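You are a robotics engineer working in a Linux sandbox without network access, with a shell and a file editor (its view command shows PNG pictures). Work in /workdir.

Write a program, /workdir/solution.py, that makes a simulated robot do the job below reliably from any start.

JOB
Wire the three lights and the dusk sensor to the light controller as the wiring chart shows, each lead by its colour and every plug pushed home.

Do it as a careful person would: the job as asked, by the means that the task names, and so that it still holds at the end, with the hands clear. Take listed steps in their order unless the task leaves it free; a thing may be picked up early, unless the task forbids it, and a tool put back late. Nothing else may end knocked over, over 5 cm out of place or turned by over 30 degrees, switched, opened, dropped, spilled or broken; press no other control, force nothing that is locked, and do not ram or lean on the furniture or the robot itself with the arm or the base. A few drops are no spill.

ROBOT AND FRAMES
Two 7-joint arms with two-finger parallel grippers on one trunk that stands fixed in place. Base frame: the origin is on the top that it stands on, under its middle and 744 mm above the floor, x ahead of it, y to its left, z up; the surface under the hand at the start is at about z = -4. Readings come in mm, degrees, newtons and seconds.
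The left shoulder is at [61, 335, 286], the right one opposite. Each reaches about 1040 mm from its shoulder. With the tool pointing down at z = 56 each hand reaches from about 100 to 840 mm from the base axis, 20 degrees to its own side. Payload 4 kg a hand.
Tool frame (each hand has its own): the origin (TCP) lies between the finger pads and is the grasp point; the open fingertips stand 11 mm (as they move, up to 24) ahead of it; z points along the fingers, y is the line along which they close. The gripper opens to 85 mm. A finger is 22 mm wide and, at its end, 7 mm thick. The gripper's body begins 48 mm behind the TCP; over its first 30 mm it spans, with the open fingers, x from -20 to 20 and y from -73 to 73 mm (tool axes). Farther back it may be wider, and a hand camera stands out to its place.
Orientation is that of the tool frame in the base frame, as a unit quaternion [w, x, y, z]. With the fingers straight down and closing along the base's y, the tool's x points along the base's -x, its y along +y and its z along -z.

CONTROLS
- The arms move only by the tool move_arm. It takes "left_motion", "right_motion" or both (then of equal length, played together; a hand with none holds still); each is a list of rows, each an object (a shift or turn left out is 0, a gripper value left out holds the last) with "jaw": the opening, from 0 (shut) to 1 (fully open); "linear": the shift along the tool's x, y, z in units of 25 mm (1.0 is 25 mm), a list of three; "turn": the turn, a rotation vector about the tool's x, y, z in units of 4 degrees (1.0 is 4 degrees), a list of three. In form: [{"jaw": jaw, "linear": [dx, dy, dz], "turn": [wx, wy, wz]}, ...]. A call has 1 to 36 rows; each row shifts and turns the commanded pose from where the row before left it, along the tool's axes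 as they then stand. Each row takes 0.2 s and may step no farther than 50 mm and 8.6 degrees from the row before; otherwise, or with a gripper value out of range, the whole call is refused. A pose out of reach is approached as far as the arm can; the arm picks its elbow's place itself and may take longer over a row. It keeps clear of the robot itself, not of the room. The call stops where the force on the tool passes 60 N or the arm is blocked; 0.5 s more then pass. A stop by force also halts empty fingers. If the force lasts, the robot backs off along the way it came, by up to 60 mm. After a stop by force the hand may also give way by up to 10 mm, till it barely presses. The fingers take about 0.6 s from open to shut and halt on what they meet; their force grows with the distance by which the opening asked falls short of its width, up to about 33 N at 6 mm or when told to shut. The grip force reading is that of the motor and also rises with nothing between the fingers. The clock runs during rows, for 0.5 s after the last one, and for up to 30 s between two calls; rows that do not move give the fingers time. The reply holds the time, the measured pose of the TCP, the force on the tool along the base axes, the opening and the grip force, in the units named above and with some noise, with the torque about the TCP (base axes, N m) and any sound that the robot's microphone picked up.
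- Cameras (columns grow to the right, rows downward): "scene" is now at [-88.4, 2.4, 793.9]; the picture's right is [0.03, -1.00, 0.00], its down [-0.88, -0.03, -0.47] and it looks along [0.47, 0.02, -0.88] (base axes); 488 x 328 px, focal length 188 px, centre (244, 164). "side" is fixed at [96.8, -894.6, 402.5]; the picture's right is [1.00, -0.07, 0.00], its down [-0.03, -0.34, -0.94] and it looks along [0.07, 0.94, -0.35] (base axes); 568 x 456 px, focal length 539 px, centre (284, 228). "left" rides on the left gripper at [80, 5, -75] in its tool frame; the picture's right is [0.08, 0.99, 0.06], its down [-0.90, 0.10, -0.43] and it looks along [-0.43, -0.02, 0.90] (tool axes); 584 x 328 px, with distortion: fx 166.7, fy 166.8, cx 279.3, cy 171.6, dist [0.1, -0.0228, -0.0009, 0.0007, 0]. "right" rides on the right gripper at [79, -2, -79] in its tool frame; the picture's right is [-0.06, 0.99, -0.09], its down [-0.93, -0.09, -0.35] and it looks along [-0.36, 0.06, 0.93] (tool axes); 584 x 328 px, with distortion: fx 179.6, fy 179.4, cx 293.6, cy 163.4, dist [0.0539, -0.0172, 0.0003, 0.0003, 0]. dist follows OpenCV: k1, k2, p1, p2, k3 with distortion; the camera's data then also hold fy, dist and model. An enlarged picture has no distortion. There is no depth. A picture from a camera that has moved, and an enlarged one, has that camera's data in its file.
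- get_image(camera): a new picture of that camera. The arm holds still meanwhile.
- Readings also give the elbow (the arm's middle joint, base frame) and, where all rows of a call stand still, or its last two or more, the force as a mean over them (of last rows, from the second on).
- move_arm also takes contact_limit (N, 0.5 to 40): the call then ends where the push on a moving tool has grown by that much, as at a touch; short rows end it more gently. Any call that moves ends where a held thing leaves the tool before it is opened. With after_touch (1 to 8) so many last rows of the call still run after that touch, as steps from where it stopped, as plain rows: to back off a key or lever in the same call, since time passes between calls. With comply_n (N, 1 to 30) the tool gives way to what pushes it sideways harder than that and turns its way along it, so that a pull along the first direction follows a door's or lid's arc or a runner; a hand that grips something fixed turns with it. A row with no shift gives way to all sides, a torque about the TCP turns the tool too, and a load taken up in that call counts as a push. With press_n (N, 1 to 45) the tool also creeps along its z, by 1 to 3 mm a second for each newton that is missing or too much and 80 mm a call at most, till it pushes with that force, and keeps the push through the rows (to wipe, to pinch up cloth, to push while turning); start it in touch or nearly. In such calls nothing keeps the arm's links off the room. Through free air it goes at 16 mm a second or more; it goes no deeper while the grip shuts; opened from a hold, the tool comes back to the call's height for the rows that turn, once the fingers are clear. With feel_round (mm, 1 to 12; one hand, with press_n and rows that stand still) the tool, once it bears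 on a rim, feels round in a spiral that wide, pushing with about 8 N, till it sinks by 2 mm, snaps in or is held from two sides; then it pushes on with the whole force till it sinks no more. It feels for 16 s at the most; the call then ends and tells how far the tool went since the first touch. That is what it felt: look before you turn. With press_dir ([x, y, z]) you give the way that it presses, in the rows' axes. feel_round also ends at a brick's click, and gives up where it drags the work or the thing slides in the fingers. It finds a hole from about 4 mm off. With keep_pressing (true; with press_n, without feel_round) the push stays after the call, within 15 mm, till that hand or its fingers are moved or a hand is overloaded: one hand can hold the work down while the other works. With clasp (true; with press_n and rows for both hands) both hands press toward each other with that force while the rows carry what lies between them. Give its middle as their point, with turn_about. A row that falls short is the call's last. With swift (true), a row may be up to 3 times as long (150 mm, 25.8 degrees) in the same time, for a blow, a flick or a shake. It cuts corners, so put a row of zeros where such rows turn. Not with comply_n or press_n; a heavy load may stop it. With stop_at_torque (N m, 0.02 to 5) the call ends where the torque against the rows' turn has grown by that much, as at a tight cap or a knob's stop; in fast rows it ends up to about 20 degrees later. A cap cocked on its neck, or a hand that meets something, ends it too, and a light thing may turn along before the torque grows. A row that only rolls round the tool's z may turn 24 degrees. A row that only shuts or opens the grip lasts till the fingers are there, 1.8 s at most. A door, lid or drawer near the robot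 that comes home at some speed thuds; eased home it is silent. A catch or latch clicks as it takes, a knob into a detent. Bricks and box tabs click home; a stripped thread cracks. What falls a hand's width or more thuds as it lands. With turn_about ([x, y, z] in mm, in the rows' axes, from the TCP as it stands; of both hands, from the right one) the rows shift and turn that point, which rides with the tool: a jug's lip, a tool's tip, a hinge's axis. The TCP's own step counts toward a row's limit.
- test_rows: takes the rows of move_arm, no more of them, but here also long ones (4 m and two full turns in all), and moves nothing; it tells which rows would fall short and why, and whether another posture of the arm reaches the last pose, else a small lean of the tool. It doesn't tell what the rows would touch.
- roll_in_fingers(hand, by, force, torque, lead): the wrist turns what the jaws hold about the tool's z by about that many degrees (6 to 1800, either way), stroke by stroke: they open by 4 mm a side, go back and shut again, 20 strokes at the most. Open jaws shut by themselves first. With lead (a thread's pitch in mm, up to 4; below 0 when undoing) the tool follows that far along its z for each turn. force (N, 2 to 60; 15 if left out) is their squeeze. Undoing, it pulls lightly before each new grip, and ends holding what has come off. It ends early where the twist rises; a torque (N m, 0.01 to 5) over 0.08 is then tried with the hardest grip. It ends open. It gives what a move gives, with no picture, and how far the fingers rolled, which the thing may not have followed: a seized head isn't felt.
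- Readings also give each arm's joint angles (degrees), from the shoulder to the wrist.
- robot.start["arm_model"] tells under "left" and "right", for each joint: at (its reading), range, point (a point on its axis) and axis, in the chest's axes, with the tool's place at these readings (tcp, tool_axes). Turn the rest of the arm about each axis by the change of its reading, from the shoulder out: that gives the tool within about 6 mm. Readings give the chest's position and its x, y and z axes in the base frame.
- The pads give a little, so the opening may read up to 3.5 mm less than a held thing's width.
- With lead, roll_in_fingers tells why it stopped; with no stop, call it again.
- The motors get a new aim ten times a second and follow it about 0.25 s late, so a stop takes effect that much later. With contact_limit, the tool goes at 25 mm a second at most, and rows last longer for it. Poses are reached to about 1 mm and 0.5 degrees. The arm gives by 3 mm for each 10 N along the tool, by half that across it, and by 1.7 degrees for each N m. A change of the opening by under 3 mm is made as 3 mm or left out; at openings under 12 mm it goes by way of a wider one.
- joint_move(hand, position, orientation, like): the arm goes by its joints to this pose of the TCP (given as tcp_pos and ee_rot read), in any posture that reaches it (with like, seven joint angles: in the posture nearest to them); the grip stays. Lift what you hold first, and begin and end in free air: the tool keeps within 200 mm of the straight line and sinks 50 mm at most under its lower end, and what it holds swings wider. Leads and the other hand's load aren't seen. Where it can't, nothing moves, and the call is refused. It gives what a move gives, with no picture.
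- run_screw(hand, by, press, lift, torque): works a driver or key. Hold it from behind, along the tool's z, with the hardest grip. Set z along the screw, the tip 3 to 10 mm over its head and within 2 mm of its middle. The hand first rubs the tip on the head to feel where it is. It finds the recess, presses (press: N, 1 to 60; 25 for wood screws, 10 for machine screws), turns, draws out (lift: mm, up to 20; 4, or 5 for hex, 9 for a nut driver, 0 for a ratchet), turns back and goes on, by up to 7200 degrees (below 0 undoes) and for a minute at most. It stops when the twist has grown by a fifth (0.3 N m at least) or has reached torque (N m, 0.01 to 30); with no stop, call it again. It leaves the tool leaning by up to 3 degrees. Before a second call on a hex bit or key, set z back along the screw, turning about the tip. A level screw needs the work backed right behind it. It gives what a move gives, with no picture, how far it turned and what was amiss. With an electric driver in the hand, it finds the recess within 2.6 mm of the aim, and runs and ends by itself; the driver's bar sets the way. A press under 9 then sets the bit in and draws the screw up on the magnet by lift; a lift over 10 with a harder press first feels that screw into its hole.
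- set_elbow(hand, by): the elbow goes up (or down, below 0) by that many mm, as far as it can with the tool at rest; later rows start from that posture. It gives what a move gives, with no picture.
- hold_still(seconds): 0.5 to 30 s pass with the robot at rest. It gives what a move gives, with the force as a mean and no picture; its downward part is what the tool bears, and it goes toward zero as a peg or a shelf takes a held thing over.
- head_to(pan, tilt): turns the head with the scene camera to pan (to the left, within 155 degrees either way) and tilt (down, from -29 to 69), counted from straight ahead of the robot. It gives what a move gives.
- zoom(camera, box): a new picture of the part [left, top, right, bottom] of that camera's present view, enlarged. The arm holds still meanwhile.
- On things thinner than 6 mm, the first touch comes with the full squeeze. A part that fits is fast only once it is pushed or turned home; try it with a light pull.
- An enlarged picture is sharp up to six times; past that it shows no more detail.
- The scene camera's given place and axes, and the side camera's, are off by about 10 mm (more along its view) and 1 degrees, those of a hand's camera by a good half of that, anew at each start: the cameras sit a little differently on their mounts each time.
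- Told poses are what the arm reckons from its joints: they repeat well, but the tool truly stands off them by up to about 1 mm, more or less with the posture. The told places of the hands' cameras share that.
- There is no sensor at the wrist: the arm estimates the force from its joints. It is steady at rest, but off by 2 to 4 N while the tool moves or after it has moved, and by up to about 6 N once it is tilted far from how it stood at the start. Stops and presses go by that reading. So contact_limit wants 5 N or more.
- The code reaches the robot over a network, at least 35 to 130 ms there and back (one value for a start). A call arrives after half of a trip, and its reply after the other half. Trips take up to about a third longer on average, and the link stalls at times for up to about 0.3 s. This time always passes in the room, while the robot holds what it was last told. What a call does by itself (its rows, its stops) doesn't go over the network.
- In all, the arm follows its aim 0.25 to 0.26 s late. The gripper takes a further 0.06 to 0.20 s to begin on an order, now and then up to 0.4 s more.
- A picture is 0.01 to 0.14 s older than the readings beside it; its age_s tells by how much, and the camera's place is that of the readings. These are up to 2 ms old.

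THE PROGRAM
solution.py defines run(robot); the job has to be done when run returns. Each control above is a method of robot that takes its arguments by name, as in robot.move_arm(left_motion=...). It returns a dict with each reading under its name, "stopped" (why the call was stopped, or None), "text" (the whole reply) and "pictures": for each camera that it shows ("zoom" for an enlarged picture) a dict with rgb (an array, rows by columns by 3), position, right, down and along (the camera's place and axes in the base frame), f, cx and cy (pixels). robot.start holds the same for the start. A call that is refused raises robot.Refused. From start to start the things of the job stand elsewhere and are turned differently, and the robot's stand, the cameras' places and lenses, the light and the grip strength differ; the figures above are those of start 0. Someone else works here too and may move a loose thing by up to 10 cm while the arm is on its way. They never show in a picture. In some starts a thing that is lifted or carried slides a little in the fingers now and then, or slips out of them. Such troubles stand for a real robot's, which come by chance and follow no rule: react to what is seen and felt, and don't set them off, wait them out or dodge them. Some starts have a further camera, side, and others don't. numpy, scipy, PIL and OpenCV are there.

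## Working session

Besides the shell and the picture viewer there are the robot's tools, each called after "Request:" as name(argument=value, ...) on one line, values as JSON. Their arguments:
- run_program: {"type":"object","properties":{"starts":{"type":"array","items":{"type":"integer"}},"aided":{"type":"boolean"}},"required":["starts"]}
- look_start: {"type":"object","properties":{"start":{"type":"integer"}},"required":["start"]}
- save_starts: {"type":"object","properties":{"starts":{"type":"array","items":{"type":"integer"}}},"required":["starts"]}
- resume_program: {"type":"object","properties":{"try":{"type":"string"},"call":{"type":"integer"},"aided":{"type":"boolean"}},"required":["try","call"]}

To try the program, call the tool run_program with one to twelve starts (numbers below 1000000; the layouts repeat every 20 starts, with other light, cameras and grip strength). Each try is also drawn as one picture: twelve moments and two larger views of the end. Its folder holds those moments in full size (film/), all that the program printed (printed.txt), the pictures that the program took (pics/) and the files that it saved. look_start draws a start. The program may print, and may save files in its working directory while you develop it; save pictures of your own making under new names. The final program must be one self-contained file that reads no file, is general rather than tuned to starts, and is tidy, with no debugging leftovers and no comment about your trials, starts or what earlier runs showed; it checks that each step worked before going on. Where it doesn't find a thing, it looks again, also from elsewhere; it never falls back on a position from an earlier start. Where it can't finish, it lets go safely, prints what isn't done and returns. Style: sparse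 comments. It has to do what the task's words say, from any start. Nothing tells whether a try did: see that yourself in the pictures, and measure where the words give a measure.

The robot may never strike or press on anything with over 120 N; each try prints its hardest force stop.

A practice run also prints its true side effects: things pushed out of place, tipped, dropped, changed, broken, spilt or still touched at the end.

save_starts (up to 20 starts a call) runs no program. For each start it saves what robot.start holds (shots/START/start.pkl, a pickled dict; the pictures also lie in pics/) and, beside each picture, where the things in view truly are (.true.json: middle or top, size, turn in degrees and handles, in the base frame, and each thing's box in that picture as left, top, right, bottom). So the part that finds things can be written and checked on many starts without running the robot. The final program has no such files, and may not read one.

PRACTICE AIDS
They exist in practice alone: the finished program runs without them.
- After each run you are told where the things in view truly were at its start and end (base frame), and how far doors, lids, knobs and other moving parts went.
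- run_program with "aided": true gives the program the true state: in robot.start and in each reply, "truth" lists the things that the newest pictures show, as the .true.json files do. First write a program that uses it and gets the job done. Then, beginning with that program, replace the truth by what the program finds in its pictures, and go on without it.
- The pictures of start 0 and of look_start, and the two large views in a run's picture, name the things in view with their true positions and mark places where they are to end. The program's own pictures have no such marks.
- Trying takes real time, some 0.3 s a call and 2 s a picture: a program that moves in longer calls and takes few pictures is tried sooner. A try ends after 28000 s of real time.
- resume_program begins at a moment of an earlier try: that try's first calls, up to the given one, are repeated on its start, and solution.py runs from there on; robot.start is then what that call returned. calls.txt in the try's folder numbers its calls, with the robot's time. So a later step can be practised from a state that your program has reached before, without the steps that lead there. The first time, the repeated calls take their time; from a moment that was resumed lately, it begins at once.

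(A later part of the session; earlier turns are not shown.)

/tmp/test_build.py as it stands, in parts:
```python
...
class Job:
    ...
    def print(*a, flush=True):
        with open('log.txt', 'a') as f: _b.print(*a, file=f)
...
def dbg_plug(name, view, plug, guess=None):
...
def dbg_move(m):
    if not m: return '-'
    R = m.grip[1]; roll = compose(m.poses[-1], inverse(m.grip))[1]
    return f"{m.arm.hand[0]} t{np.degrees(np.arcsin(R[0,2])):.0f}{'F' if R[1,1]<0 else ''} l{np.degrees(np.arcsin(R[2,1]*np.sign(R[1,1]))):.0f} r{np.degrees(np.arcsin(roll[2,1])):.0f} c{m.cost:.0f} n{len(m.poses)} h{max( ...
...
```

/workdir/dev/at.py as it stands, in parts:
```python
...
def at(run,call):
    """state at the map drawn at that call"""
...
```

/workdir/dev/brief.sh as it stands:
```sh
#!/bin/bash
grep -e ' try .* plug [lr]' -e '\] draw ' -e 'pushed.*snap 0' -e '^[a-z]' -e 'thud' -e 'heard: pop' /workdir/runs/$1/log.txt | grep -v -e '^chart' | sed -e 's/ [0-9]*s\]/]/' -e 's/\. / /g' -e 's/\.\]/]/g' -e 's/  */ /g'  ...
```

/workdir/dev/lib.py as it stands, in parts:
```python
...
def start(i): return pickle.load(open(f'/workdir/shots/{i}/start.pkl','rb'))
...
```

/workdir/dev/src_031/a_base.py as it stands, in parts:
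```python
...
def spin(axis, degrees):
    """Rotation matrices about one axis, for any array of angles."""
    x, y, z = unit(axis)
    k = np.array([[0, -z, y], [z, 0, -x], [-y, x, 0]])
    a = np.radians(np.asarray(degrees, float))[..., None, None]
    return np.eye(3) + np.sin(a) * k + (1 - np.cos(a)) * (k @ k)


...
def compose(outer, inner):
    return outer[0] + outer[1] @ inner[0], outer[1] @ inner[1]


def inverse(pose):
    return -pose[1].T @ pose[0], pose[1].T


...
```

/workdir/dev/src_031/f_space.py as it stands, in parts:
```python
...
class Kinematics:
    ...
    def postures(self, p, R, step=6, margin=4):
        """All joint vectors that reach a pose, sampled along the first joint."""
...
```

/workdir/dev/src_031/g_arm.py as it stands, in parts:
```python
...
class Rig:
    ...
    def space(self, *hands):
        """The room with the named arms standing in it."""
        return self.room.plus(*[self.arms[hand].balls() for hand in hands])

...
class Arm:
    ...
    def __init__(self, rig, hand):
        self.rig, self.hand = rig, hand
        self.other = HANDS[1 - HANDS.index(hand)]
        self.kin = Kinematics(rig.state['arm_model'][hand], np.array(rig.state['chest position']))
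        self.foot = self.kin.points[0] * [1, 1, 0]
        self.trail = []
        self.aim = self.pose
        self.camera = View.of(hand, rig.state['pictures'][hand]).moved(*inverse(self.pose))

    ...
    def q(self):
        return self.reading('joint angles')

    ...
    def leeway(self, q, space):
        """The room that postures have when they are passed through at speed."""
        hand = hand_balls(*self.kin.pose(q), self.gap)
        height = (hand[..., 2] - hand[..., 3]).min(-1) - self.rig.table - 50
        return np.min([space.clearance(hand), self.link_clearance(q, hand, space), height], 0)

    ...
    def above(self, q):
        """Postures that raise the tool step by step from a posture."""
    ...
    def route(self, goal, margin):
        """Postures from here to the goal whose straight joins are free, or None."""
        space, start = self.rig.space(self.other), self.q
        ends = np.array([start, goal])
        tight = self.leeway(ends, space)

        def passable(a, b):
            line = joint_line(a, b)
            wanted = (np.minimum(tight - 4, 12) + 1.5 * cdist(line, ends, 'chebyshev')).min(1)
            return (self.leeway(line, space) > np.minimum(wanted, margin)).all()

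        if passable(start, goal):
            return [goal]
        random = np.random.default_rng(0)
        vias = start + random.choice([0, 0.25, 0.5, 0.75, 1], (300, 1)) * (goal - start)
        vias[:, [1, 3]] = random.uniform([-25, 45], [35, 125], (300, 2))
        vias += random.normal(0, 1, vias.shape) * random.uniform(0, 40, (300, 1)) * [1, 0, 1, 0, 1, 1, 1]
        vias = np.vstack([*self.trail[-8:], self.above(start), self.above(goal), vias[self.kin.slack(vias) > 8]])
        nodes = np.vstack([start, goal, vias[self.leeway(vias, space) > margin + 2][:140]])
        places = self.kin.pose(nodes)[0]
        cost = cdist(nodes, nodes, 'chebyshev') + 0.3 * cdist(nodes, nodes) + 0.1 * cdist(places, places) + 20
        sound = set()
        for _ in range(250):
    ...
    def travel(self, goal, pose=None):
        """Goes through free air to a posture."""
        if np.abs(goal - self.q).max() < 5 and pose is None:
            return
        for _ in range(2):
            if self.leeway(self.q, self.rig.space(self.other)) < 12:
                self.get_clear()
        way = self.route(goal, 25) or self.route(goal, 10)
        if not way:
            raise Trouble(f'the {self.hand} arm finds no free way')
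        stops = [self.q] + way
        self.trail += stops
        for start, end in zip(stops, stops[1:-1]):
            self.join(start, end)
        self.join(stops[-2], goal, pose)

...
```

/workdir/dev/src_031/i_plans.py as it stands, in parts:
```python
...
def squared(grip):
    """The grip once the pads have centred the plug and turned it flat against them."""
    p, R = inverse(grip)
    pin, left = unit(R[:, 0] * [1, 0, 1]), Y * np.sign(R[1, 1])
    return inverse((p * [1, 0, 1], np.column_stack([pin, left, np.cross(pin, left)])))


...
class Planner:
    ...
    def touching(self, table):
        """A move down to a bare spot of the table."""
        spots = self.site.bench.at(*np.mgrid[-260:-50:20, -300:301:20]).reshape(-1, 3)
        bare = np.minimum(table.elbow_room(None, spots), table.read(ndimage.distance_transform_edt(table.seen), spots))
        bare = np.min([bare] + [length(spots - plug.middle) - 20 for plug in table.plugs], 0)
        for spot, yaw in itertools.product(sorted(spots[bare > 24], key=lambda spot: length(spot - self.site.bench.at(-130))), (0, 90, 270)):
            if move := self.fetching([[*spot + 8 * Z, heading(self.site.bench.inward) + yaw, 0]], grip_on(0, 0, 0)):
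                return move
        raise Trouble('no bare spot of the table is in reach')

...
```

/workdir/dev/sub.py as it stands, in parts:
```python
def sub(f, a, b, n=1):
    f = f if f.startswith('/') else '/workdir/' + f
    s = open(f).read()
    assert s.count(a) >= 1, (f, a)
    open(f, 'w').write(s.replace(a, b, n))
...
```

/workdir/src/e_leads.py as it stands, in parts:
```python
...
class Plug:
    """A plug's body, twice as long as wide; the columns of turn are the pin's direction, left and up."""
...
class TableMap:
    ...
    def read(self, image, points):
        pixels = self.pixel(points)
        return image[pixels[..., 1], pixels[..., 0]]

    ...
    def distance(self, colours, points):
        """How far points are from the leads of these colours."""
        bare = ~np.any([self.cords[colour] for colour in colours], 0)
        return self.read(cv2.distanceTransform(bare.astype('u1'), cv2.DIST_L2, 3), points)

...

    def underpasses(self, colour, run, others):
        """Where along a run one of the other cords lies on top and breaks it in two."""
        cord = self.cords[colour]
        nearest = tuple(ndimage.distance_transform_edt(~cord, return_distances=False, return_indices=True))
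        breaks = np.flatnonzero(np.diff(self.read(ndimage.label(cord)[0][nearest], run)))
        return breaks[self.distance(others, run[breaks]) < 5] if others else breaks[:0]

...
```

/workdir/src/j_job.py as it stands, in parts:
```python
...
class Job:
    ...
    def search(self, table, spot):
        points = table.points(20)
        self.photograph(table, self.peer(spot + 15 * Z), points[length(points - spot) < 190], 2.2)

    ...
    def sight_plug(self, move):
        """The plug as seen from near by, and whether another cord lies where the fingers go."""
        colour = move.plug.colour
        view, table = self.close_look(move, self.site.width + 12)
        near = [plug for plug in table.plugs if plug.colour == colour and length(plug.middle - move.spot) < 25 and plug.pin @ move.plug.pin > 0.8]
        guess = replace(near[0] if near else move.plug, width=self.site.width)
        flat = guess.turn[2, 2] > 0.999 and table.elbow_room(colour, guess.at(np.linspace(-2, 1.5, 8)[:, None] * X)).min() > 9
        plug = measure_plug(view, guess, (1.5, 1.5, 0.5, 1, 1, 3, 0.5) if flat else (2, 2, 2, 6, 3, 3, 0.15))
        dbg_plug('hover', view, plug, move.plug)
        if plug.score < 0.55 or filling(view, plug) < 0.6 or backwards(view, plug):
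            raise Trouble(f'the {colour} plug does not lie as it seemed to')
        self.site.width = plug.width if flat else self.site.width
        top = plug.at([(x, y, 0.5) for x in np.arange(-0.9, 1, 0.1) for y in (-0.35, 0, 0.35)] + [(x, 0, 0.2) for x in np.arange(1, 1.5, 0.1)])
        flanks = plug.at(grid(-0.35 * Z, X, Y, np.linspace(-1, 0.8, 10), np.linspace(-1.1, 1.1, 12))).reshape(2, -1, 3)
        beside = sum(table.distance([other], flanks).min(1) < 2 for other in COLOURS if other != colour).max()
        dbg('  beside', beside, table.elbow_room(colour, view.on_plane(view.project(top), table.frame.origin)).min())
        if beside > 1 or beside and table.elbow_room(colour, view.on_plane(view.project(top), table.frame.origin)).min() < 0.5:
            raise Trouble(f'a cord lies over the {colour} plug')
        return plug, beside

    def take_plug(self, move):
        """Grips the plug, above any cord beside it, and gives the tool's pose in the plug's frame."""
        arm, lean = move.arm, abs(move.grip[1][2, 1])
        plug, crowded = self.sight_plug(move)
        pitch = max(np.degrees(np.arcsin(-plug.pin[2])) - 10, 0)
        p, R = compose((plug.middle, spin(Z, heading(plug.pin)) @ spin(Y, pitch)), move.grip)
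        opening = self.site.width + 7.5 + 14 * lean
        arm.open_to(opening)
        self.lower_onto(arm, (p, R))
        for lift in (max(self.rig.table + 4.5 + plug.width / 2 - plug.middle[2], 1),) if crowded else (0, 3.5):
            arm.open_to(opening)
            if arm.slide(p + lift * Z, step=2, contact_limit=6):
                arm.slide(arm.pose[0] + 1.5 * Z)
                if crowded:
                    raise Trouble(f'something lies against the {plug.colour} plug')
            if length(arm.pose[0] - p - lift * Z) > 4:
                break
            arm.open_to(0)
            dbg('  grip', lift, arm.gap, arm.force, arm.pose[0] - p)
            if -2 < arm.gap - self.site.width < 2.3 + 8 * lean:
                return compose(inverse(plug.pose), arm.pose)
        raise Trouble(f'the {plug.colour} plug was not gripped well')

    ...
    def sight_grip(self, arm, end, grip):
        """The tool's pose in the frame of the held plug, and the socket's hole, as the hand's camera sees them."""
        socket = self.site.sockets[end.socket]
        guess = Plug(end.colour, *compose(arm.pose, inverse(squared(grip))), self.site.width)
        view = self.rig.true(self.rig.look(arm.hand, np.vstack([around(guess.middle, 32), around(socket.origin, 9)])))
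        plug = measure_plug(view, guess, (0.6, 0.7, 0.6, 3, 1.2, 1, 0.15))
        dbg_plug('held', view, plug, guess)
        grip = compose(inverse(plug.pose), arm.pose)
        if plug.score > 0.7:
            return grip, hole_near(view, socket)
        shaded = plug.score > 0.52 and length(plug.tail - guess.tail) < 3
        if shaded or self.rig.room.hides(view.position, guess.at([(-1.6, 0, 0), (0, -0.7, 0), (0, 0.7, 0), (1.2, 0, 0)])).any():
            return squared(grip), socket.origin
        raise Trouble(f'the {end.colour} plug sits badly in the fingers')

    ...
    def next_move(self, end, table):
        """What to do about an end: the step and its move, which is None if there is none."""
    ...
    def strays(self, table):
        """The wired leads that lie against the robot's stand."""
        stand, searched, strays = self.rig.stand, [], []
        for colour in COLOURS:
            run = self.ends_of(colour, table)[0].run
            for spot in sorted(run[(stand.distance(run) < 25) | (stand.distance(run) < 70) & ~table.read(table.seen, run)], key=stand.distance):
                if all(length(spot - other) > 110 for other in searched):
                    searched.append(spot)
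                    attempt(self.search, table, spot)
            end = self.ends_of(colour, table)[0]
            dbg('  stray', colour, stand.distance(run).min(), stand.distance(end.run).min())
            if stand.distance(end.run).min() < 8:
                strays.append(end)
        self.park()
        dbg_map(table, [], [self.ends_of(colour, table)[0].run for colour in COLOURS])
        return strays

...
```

```bash
cd /workdir && python3 - <<'E'
import glob, re
from collections import Counter
C = [Counter(), Counter()]; N = [0, 0]
for f in sorted(sum([glob.glob(f'runs/{r}_*/log.txt') for r in ('028', '029', '031', '032')], [])):
    k = int(int(re.search(r'start(\d+)', f).group(1)) % 20 == 17); N[k] += 1
    for l in open(f):
        m = re.search(r'  grip \S+ ([\d.]+)', l)
        if m and float(m.group(1)) > 20.7: C[k]['diagonal'] += 1
        if 'thud' in l: C[k]['thud'] += 1
        if 'heard: pop' in l: C[k]['pop'] += 1
        if 'arm was blocked' in l: C[k]['blocked'] += 1
        if re.match('[a-z]', l) and not l.startswith('chart') and ' is in ' not in l:
            C[k][re.sub(r'\b(red|blue|yellow|white|left|right|the|[A-Z]+|\d+)\b ?', '', l.strip())[:42]] += 1
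print(N)
for key in sorted(set(C[0]) | set(C[1]), key=lambda k: -C[0][k] - C[1][k]): print(C[0][key], C[1][key], key)
E
bash dev/brief.sh 032_start305
```

```text
[34, 10]
41 20 a cord lies over plug
32 9 blocked
34 1 done: all eight plugs are home
15 10 cord was not gripped well
3 18 hand finds no place to look from
14 6 another cord lies against one
1 19 there is no room for fingers
11 7 hand was stopped: stopped in row (hand): f
6 11 plug was not gripped well
12 4 plug does not go into 
1 13 cord is not where it was
0 13 arm finds no free way
0 10 no move was found
1 9 diagonal
5 1 pop
0 5 a lead may still lie against robot
0 5 not done: leads are not all laid clear of 
1 3 plug has slid too far in fingers
4 0 chart cannot be read
1 2 hand is held back
1 2 plug sits badly in fingers
0 3 not done: no plug in 
2 1 thud
1 1 plug in is not home
1 0 lead slipped out of fingers
1 0 plug does not lie as it seemed to
0 1 table was not felt
1 0 something lies against plug
0 1 cord is not in view
left hand finds no place to look from|[73] B at 487 C [-344 164] > [-107 200] then 100|[111] B at 281 C [-263 76] > [-102 254] then 300|[150] B plug r t15 l0 r0 c37|[173] pushed 15.88 short 13.11 snap 0|OK B|[207] POST at 0 P [-57 399] > [-120 490] then 140|there is no room for the fingers|[226] POST at 227 C [-74 232] > [-258 77] then 61|[264] POST plug r t25 l0 r25 c74|a cord lies over the blue plug|[285] POST at 105 C [-182 160] > [-252 75] then 51|[319] POST plug r t20 l0 r30 c76|OK POST|[369] SPOT at 230 C [ -56 -144] > [-165 70] then 31|[406] SPOT plug l t25 l0 r0 c38|OK SPOT|[453] D plug r t35 l-8 r-2 c123|OK D|[507] SENSOR plug l t15 l0 r-10 c55|[535] pushed 14.16 short 12.41 snap 0|[555] pushed 32.89 short 6.7 snap 0|OK SENSOR|[603] C at 209 C [-152 -51] > [-108 -215] then 22|[639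] C plug l t20 l0 r-5 c32|a cord lies over the yellow plug|[658] C at 88 C [-122 -66] > [ -78 -230] then 32|another cord lies against the yellow one|[680] C at 64 C [-122 -42] > [ -67 -137] then 71|[719] C plug l t25 l0 r-10 c51|a cord lies over the yellow plug|[742] C at 55 C [-77 -63] > [ -78 -173] then 28|another cord lies against the yellow one|[764] C at 92 C [-82 -96] > [-138 -116] then 21|[797] C plug l t15 l0 r15 c38|yellow plug was not gripped well|[824] C at 99 C [-161 -84] > [-104 -178] then 24|[858] STEP at 0 P [-142 326] > [-92 424] then 99|[890] STEP at 204 C [-107 234] > [-107 -6] then 35|[928] STEP plug r t25 l0 r20 c44|OK STEP|[979] A at 187 C [-86 57] > [-112 296] then 34|[1023] A at 109 C [-131 228] > [-91 62] then 37|right hand was stopped: stopped in row 2 (right hand): the f|[1066] A plug r t15 l0 r0 c45|[1087] pushed 18.81 short 14.62 snap 0|[1096] pushed 22.84 short 14.57 snap 0|[1106] pushed 24.22 short 14.19 snap 0|red plug does not go into A|[1132] A at 0 P [-67 71] > [-125 89] then 32|[1164] A plug r t20 l0 r10 c37|a cord lies over the red plug|[1190] A at 0 P [-122 72] > [-89 -94] then 50|a cord lies over the red plug|[1210] C plug l t30 l0 r0 c39|[1237] pushed 18.69 short 16.02 snap 0|[1251] > move_arm None ['heard: pop', 'stops so far: 2']|[1264] > move_arm None ['heard: pop', 'stops so far: 2']|yellow plug does not go into C|[1297] C at 184 C [-125 -36] > [ -72 -270] then 26|[1334] A plug l t15 l0 r15 c51|a cord lies over the red plug|[1354] A at 254 C [-98 44] > [-143 84] then 21|[1387] A plug l t20 l0 r20 c41|OK A|[1435] C plug l t15 l0 r-5 c35|OK C|right hand was stopped: stopped in row 3 (right hand): the f|done: all eight plugs are home
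```

```bash
cd /workdir && grep -l "chart cannot" runs/0{28,29,31,32}*/log.txt; cat > dev/t41.py <<'E'
import sys
ARGS=sys.argv[1:]
exec(open('/workdir/dev/at.py').read())
def dbg(*a): pass
for x in ARGS:
    r,c,nm=x.split(':')
    rig,site,job,m,E=at(r,int(c)); t=time.time()
    step,mv=job.next_move(E[nm],m); arm=mv.arm; sp=rig.space(arm.other)
    print(x,step.__name__,dbg_move(mv),'q',arm.q.round(),'>',mv.postures[0].round(),'tight',arm.leeway(np.array([arm.q,mv.postures[0]]),sp).round())
    ab=arm.above(mv.postures[0]); print('  above',arm.leeway(ab,sp).round())
    _r=np.random.default_rng
    for seed in range(4):
        np.random.default_rng=lambda s: _r(seed); t=time.time()
        print('  seed',seed,[len(arm.route(mv.postures[0],mg) or []) for mg in (25,10)],round(time.time()-t),flush=True)
    np.random.default_rng=_r
E
(python3 dev/t41.py 032_start457:402:B > /tmp/a.txt 2>&1 & python3 dev/t41.py 032_start397:107:B 032_start397:1138:D > /tmp/b.txt 2>&1; wait); cat /tmp/a.txt /tmp/b.txt
```

```text
runs/028_start276/log.txt
runs/029_start281/log.txt
runs/029_start285/log.txt
runs/029_start296/log.txt
032_start457:402:B plug_in l t25 l8 r-8 c103 n16 h105 q [   1.  -15.    0.   60.    1.   95. -120.] > [  66.   51.  -53.   94. -125.  -34.    2.] tight [50. 20.]
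  above [ 13.   5.  -8. -29. -41.]
  seed 0 [0, 0] 3
  seed 1 [0, 0] 2
  seed 2 [0, 3] 3
  seed 3 [0, 2] 1
032_start397:107:B draw_out l t-16F l0 r0 c59 n11 h72 q [  2. -15.   1.  60.   0.  95.  91.] > [  66.   49.  -52.   92. -125.  -49.  -41.] tight [54. 15.]
  above [  1.   2.  -8. -19. -27.]
  seed 0 [0, 0] 3
  seed 1 [0, 0] 3
  seed 2 [0, 2] 2
  seed 3 [2, 2] 1
032_start397:1138:D draw_out l t0 l8 r-0 c18 n7 h73 q [ -1. -15.  -0.  60.  -0.  95. -18.] > [ 74.  29. -20. 111.   2.  41.  -3.] tight [54. 20.]
  above [24. 28. 36. 47. 35.]
  seed 0 [1, 1] 0
  seed 1 [1, 1] 0
  seed 2 [1, 1] 0
  seed 3 [1, 1] 0
```

```bash
cd /workdir && python3 - <<'E'
from PIL import Image
import glob
o = Image.new('RGB', (1500, 330))
for k, c in enumerate((1793, 1971, 2045)):
    o.paste(Image.open(glob.glob(f'runs/032_start397/d{c}*map.jpg')[0]).crop((130 if k == 0 else 560, 0, (130 if k == 0 else 560) + 495, 330)), (500 * k, 0))
o.save('dev/m.png')
E
```

```text
(no output)
```

View /workdir/dev/m.png

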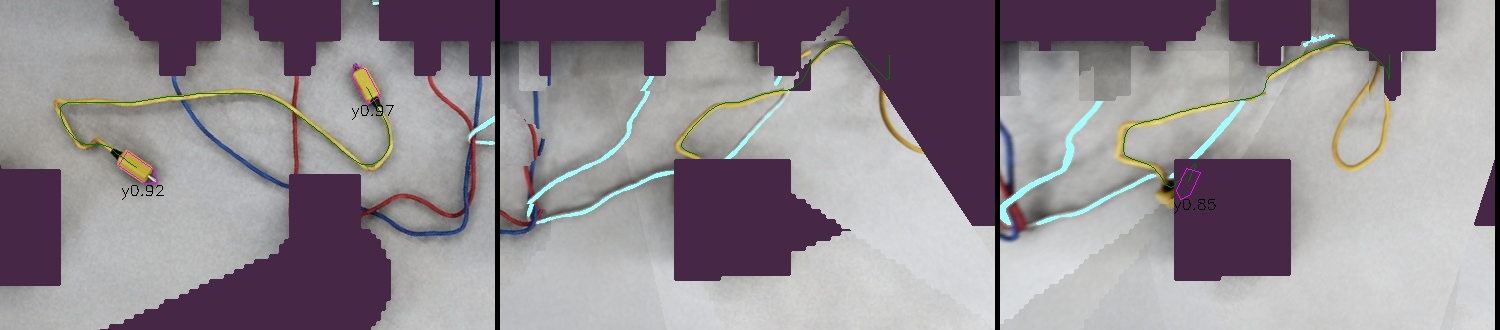

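```bash
cd /workdir && rm -rf dev/src_032 && cp -r src dev/src_032 && python3 - <<'E'
exec(open('dev/sub.py').read())
# strays
sub(E, '''    def underpasses(self''', '''    def exposure(self, points):
        """How far points are from the parts that were not seen."""
        return self.read(ndimage.distance_transform_edt(self.seen), points)

    def underpasses(self''')
sub(I, "table.read(ndimage.distance_transform_edt(table.seen), spots)", "table.exposure(spots)")
sub(J, "            if stand.distance(end.run).min() < 8:", "            if (stand.distance(end.run) + np.minimum(table.exposure(end.run), 8)).min() < 16:")
# routes
sub(G, '''        self.trail = []
''', '''        self.trail, self.random = [], np.random.default_rng(0)
''')
sub(G, '''        space, start = self.rig.space(self.other), self.q
''', '''        space, start, random = self.rig.space(self.other), self.q, self.random
''')
sub(G, '''            return [goal]
        random = np.random.default_rng(0)
''', '''            return [goal]
''')
sub(G, "way = self.route(goal, 25) or self.route(goal, 10)", "way = next(filter(None, (self.route(goal, margin) for margin in (25, 18, 10, 10, 10))), None)")
sub(G, '''        random = np.random.default_rng(0)
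        places = wanted + random.normal(''', '''        places = wanted + self.random.normal(''')
# edgewise grips
sub(J, "plug.width if flat else self.site.width", "plug.width if flat and plug.score > 0.9 else self.site.width")
sub(J, '''            if -2 < arm.gap - self.site.width < 2.3 + 8 * lean:
''', '''            if -2 < arm.gap - self.site.width < 2.3 + 8 * lean or self.edgewise(arm):
''')
sub(J, '''    def take_plug(self, move):''', '''    def edgewise(self, arm):
        """Whether the fingers hold a plug by two opposite edges."""
        return 1.36 < arm.gap / self.site.width < 1.47

    def take_plug(self, move):''')
sub(J, '''        socket = self.site.sockets[end.socket]
        guess = Plug(end.colour, *compose(arm.pose, inverse(squared(grip))), self.site.width)
''', '''        socket, roll = self.site.sockets[end.socket], spin(X, 45 * self.edgewise(arm))
        middle, turn = compose(arm.pose, inverse(squared(grip)))
        guess = Plug(end.colour, middle, turn @ roll, self.site.width)
''')
sub(J, '''        dbg_plug('held', view, plug, guess)
        grip = compose(inverse(plug.pose), arm.pose)
''', '''        dbg_plug('held', view, plug, guess)
        grip = compose(inverse((plug.middle, plug.turn @ roll.T)), arm.pose)
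''')
E
grep -n "least = " src/g_arm.py; python3 dev/build.py; grep -h '  grip ' runs/0{28,29,31,32}*/log.txt | awk '{print int($5)}' | sort -n | uniq -c | paste -sd' '; sed -n '/def squared/,/^def hovering/p' src/i_plans.py
```

```text
334:        least = 0.6 * self.gap - 0.8
2337 lines
      7 0      20 14     215 15     170 16      84 17      19 18       3 19       2 20       3 21       7 22
def squared(grip):
    """The grip once the pads have centred the plug and turned it flat against them."""
    p, R = inverse(grip)
    pin, left = unit(R[:, 0] * [1, 0, 1]), Y * np.sign(R[1, 1])
    return inverse((p * [1, 0, 1], np.column_stack([pin, left, np.cross(pin, left)])))


def hovering(pose):
```

```bash
cd /workdir && python3 dev/build.py final && python3 - <<'E'
import ast, re, collections
src = open('solution.py').read(); tree = ast.parse(src)
names = collections.Counter(re.findall(r'[A-Za-z_]\w*', src))
print('used once:', [n.name for n in ast.walk(tree) if isinstance(n, (ast.FunctionDef, ast.ClassDef)) and names[n.name] < 2])
print('imports:', [a.asname or a.name for n in ast.walk(tree) if isinstance(n, (ast.Import, ast.ImportFrom)) for a in n.names if names[a.asname or a.name] < 2])
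print('consts:', [t.id for n in tree.body if isinstance(n, ast.Assign) for t in ast.walk(n.targets[0]) if isinstance(t, ast.Name) and names[t.id] < 2])
for f in ast.walk(tree):
    if isinstance(f, ast.FunctionDef):
        st = {n.id for n in ast.walk(f) if isinstance(n, ast.Name) and isinstance(n.ctx, ast.Store)} | {a.arg for a in f.args.args}
        ld = {n.id for n in ast.walk(f) if isinstance(n, ast.Name) and isinstance(n.ctx, ast.Load)}
        if st - ld - {'_', 'self'}: print('unused in', f.name, st - ld - {'_', 'self'})
sa = {n.attr for n in ast.walk(tree) if isinstance(n, ast.Attribute) and isinstance(n.ctx, ast.Store)}
la = {n.attr for n in ast.walk(tree) if isinstance(n, ast.Attribute) and isinstance(n.ctx, ast.Load)}
print('attrs', sa - la)
L = [len(l) for l in src.splitlines()]
print({k: sum(l > k for l in L) for k in (120, 130, 140, 150)})
print([l.strip() for l in src.splitlines() if '#' in l and '-----' not in l])
E
sed -n 60,94p src/a_base.py; cat src/c_chart.py
```

```text
2181 lines
used once: []
imports: []
consts: []
unused in sight_cord {'view'}
attrs set()
{120: 72, 130: 27, 140: 11, 150: 1}
["# Each device's height over its socket, and the spans of its lamp or dome: inward, to the left and up.", '# The plug is turned the way that leaves the cord in an open loop.', "# The plug follows the cord's run until the cord is straight.", '# A cord is stiff enough to push its other plug along.']


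def compose(outer, inner):
    return outer[0] + outer[1] @ inner[0], outer[1] @ inner[1]


def inverse(pose):
    return -pose[1].T @ pose[0], pose[1].T


def wrap(degrees):
    return (degrees + 180) % 360 - 180


def heading(v):
    return np.degrees(np.arctan2(v[1], v[0]))


def grid(origin, across, down, columns, rows):
    return origin + np.asarray(columns)[None, :, None] * across + np.asarray(rows)[:, None, None] * down


def around(point, radius):
    return point + radius * np.vstack([np.eye(3), -np.eye(3)])


def arc_lengths(line):
    return np.append(0, np.cumsum(length(np.diff(line, axis=0))))


def way_back(before, node):
    path = [node]
    while before[path[-1]] >= 0:
        path.append(before[path[-1]])
    return path
# ---------------------------------------------------------------- the chart

def stamp(ink):
    rows, columns = np.nonzero(ink > 0.5)
    if len(rows) < 8:
        return np.zeros(24 * 72)
    patch = ink[rows.min():rows.max() + 1, columns.min():columns.max() + 1].astype('f4')
    patch = blur(cv2.resize(patch, (72, 24), interpolation=cv2.INTER_AREA), 1.5).ravel()
    return unit(patch - patch.mean())


def read_words(inks, words):
    """Tells which of the words each patch of ink spells, or None."""
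    drawn = [cv2.putText(np.zeros((90, 320), 'u1'), word, (10, 65), cv2.FONT_HERSHEY_SIMPLEX, 2, 1, 6) for word in words]
    match = np.array([stamp(ink) for ink in inks]) @ np.array([stamp(ink) for ink in drawn]).T
    rows, columns = linear_sum_assignment(-match)
    dbg('words', words, match.round(2).tolist())
    return [words[k] if match[row, k] > 0.45 else None for row, k in zip(rows, columns)]


def green_bands(view, height, gap):
    mask = cv2.morphologyEx((tint(blur(view.rgb, 0.7), 'green') > 0.2).astype('u1'), cv2.MORPH_CLOSE, disc(gap))
    return [(pixels, *oblong(view.on_plane(pixels, height * Z))) for pixels in blobs(mask, 12)
            if view.ray(pixels)[:, 2].max() < -0.3]


def controller_strips(view):
    """Green name strips on a grey lid, as misfit, middle and long direction, likeliest first."""
    found = []
    for _, middle, along, long, wide in green_bands(view, 72, 5):
        if 100 < long < 220 and 8 < wide < 45:
            lid = view.sample(grid(middle, along, np.cross(Z, along), np.linspace(-60, 60, 9), [-24, 24])) + 1
            grey = np.median(np.ptp(lid, axis=-1) / lid.max(-1), 1).max()
            uneven = abs(np.log(lid[0].mean() / lid[1].mean()))
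            found.append((abs(long - 175) / 100 + grey + uneven + lid.mean() / 400 + length(middle) / 1000, middle, along))
    return sorted(found, key=lambda strip: strip[0])


def chart_sheet(view, inward):
    """The chart, squared up by its title band to a sheet 400 wide."""
    bands = green_bands(view, 250, 7)
    if not bands:
        raise Trouble('the chart is not in view')
    pixels, middle, along = bands[0][:3]
    hull = view.on_plane(cv2.convexHull(pixels.astype('i4'))[:, 0], middle)
    edges = np.roll(hull, -1, 0) - hull
    edges = edges[(length(edges) > 30) & (np.abs(unit(edges) @ along) > 0.98)]
    right = unit(np.sign(edges @ np.cross(inward, Z)) @ edges)
    down = spin(right, -30) @ -Z
    flat = (view.on_plane(pixels, middle, np.cross(right, down)) - middle) @ np.array([right, down]).T
    (left, top), (end, _) = np.percentile(flat, [0.3, 99.7], axis=0)
    step = (end - left) / 400
    return view.sample(grid(middle, right, down, left + step * np.arange(400), top + step * np.arange(300)))


def symbol_colour(patch):
    strengths = [np.median(tint(patch, colour)) for colour in COLOURS[:3]] + [0.3]
    return COLOURS[int(np.argmax(strengths))]


def read_chart(view, inward):
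    """Gives each colour's controller letter and device."""
    sheet = chart_sheet(view, inward)
    bright = sheet.max(-1)
    ink = 1 - bright / np.percentile(bright[:, 100:390], 75, axis=1, keepdims=True)
    dark = (ink > 0.35) & (np.ptp(sheet, axis=-1) < 0.45 * bright + 10)
    panels = blobs(cv2.morphologyEx(ndimage.binary_fill_holes(dark[:275, :130]).astype('u1'), cv2.MORPH_OPEN, disc(21)), 5000)
    if not panels:
        raise Trouble('the chart cannot be read')
    (left, right), (top, bottom) = (np.flatnonzero(counts > 0.6 * counts.max())[[0, -1]] for counts in map(np.bincount, panels[0].T))
    print_on_panel = ink[top + 4:bottom - 3, left + 10:right - 9] < 0.3
    glyphs = sorted(blobs(print_on_panel, 80)[:4], key=lambda glyph: glyph[:, 1].mean())
    if len(glyphs) < 4:
        raise Trouble('the chart cannot be read')
    letters, words, starts, ends = [], [], [], []
    for glyph in glyphs:
        (x0, y0), (x1, y1) = glyph.min(0), glyph.max(0)
        row = top + 4 + (y0 + y1) // 2
        letters.append(print_on_panel[y0:y1 + 1, x0:x1 + 1])
        starts.append(symbol_colour(sheet[row - 4:row + 5, right + 5:right + 14]))
        ends.append(symbol_colour(sheet[row - 4:row + 5, 258:267]))
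        words.append(word_ink(ink[row - 17:row + 18, 276:392]))
    dbg_image('chart', sheet)
    letters, words = read_words(letters, LETTERS), read_words(words, DEVICES)
    if len(set(starts)) < 4 or len(set(ends)) < 4 or None in letters + words:
        raise Trouble('the chart cannot be read')
    return {colour: (letters[starts.index(colour)], words[ends.index(colour)]) for colour in starts}


def word_ink(ink):
    """Keeps the lettering and drops the frame round it."""
    word, ink = np.zeros(ink.shape), blur(ink, 0.8)
    for pixels in blobs(ink > 0.55 * np.percentile(ink, 97), 25):
        rows = pixels[:, 1]
        if 10 < np.ptp(rows) < 29 and abs(rows.mean() - len(ink) / 2) < 8 and np.ptp(pixels[:, 0]) > 5:
            word[rows, pixels[:, 0]] = 1
    return word
```

```bash
cd /workdir && ls && wc -l src/*.py solution.py && grep -n "def sight_cord" -A40 src/*.py | head -70 && awk 'length>140 {print FILENAME": "FNR": "length}' solution.py
```

```text
dev
pics
runs
shots
solution.py
src
start0
    94 src/a_base.py
   101 src/b_view.py
    99 src/c_chart.py
   157 src/d_sockets.py
   278 src/e_leads.py
   142 src/f_space.py
   376 src/g_arm.py
   146 src/h_site.py
   322 src/i_plans.py
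   500 src/j_job.py
  2181 solution.py
  4396 total
src/j_job.py:182:    def sight_cord(self, move, colour):
src/j_job.py-183-        """The piece of cord to be taken; one that hangs over the table seems to lie aside until the hand is above it."""
src/j_job.py-184-        for _ in range(3):
src/j_job.py-185-            view, table = self.close_look(move, 16)
src/j_job.py-186-            dbg_image('cord', view.rgb)
src/j_job.py-187-            cord = table.points(1)[table.cords[colour]]
src/j_job.py-188-            if not len(cord):
src/j_job.py-189-                break
src/j_job.py-190-            miss = cord[length(cord - move.spot).argmin()] - move.spot
src/j_job.py-191-            dbg('  cord off', miss)
src/j_job.py-192-            if length(miss) < 9:
src/j_job.py-193-                return cord[length(cord - move.spot - miss) < 14], table
src/j_job.py-194-            move = replace(move, poses=[(p + 0.8 * miss, R) for p, R in move.poses])
src/j_job.py-195-            if length(miss) > 40 or self.planner.clearance(*move.poses[0]) < 3:
src/j_job.py-196-                break
src/j_job.py-197-        raise Trouble(f'the {colour} cord is not where it was')
src/j_job.py-198-
src/j_job.py-199-    def take_cord(self, move, colour):
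src/j_job.py-200-        arm, (p, R) = move.arm, move.poses[1]
src/j_job.py-201-        cord, table = self.sight_cord(move, colour)
src/j_job.py-202-        if table.elbow_room(colour, cord).min() < 4.5:
src/j_job.py-203-            raise Trouble(f'another cord lies against the {colour} one')
src/j_job.py-204-        along = np.linalg.svd(cord - cord.mean(0))[2][0]
src/j_job.py-205-        swing = spin(Z, wrap(2 * (heading(along) - heading(R[:, 0]))) / 2)
src/j_job.py-206-        self.lower_onto(arm, (cord.mean(0) + swing @ (p - move.spot), swing @ R))
src/j_job.py-207-        arm.slide(arm.aim[0] - 14 * Z, step=3, contact_limit=6)
src/j_job.py-208-        arm.slide(self.touch_down(arm, 16) + 0.8 * Z)
src/j_job.py-209-        arm.open_to(0)
src/j_job.py-210-        dbg('  cord grip', arm.gap, arm.force, arm.pose[0][2] - self.rig.table - 24)
src/j_job.py-211-        if not 0.2 < arm.gap < 6.5:
src/j_job.py-212-            raise Trouble(f'the {colour} cord was not gripped well')
src/j_job.py-213-
src/j_job.py-214-    def sight_grip(self, arm, end, grip):
src/j_job.py-215-        """The tool's pose in the frame of the held plug, and the socket's hole, as the hand's camera sees them."""
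src/j_job.py-216-        socket, roll = self.site.sockets[end.socket], spin(X, 45 * self.edgewise(arm))
src/j_job.py-217-        middle, turn = compose(arm.pose, inverse(squared(grip)))
src/j_job.py-218-        guess = Plug(end.colour, middle, turn @ roll, self.site.width)
src/j_job.py-219-        view = self.rig.true(self.rig.look(arm.hand, np.vstack([around(guess.middle, 32), around(socket.origin, 9)])))
src/j_job.py-220-        plug = measure_plug(view, guess, (0.6, 0.7, 0.6, 3, 1.2, 1, 0.15))
src/j_job.py-221-        dbg_plug('held', view, plug, guess)
src/j_job.py-222-        grip = compose(inverse((plug.middle, plug.turn @ roll.T)), arm.pose)
solution.py: 1305: 141
solution.py: 1352: 147
solution.py: 1491: 141
solution.py: 1580: 146
solution.py: 1623: 160
solution.py: 1658: 150
solution.py: 1738: 145
solution.py: 1841: 146
solution.py: 1848: 143
solution.py: 1994: 149
solution.py: 2128: 144
```

```bash
cd /workdir && awk 'length>140 {print FILENAME": "FNR": "$0}' src/*.py; cat dev/sub.py; cat dev/build.py
```

```text
src/h_site.py: 66:                 boxes += [socket.box((0, 82), (-40, 40), (-up, top)), socket.box(*lamp), bench.box((-22, 0), (left - 12, left + 12), (0, 6))]
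src/h_site.py: 114:         views = {name: views[min(views, key=lambda left: length(self.bench.at(0, left) - socket.origin))] for name, socket in self.sockets.items()}
src/i_plans.py: 106:         for spot, yaw in itertools.product(sorted(spots[bare > 24], key=lambda spot: length(spot - self.site.bench.at(-130))), (0, 90, 270)):
src/i_plans.py: 195:             spots = itertools.product(bench.at(*np.mgrid[-240:-79:80, -450:451:75]).reshape(-1, 3), heading(bench.inward) + np.arange(0, 360, 45))
src/i_plans.py: 239:             pushed = goals + apply(spin(Z, swing), rest) if length(rest) < 200 else run[-1] + np.outer(np.maximum((goals - run[k]) @ unit(rest), 0), unit(rest))
src/i_plans.py: 270:                 dbg_note = ('draw', end.colour, end.socket, 'at', int(arc_lengths(end.run)[k]), 'P' if handle else 'C', self.site.bench.local(end.run[k])[:2].round(), '>', self.site.bench.local(goal)[:2].round(), 'swing', int(swing), 'worth', int(worth), 'to', self.site.bench.local(place)[:2].round(), 'then', int(min(sequels[cell], 300)), 'snag', int(end.snag(k, goal)), dbg_move(move), len(sequels))
src/i_plans.py: 276:         options = [(worth + gain, k, handle, *pull) for k, worth, handle in self.holds(end, table) for gain, *pull in self.pulls(end, k, table, whim)]
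src/i_plans.py: 301:                 dbg('clear', end.colour, int(arc[k]), self.site.bench.local(run[k])[:2].round(), '>', self.site.bench.local(goal)[:2].round(), 'worth', int(worth), dbg_move(move))
src/j_job.py: 34:             table.plugs = [plug for plug in table.plugs if plug.colour != home.colour or length(np.cross(sight, plug.middle - home.middle)) > 16]
src/j_job.py: 114:         dbg('table', height, 'width', self.site.width, [t['centre'][2] - t['size'][0] / 2 for t in _TRUTH.get('now', []) if 'plug' in t['name']])
src/j_job.py: 139:         near = [plug for plug in table.plugs if plug.colour == colour and length(plug.middle - move.spot) < 25 and plug.pin @ move.plug.pin > 0.8]
src/j_job.py: 147:         top = plug.at([(x, y, 0.5) for x in np.arange(-0.9, 1, 0.1) for y in (-0.35, 0, 0.35)] + [(x, 0, 0.2) for x in np.arange(1, 1.5, 0.1)])
src/j_job.py: 251:         dbg('  pushed', push, 'short', short, 'snap', rig.heard.count('snap') - snaps, 'off', (arm.pose[0] - seat[0]) @ np.array([np.cross(Z, inward), Z]).T, 'strength', arm.strength(arm.q, inward))
src/j_job.py: 303:         reached = min(range(1, len(move.poses)), key=lambda k: length(move.poses[k][0] - arm.pose[0]) + angle_between(move.poses[k][1], arm.pose[1]))
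src/j_job.py: 444:             for spot in sorted(run[(stand.distance(run) < 25) | (stand.distance(run) < 70) & ~table.read(table.seen, run)], key=stand.distance):
def sub(f, a, b, n=1):
    f = f if f.startswith('/') else '/workdir/' + f
    s = open(f).read()
    assert s.count(a) >= 1, (f, a)
    open(f, 'w').write(s.replace(a, b, n))
def between(f,a,b,new):
    s=open(f).read(); i=s.index(a); j=s.index(b,i) if b else len(s); open(f,'w').write(s[:i]+new+s[j:])
A,B,C,D,E,F,G,H,I,J=sorted(__import__('glob').glob('/workdir/src/*.py'))
import glob, re, sys
final = 'final' in sys.argv
parts = [open(f).read().strip('\n') for f in sorted(glob.glob('/workdir/src/*.py'))]
text = '\n\n\n'.join(parts) + '\n'
if final:
    text = ''.join(l for l in text.splitlines(True) if not re.match(r'\s*dbg', l))
    assert 'dbg' not in text
else:
    text += '\n\n' + open('/workdir/dev/dbg.py').read()
    for extra in sys.argv[1:]: text += '\n' + open(extra).read()
compile(text, 'solution.py', 'exec')
open('/workdir/solution.py', 'w').write(text)
print(len(text.splitlines()), 'lines')
```

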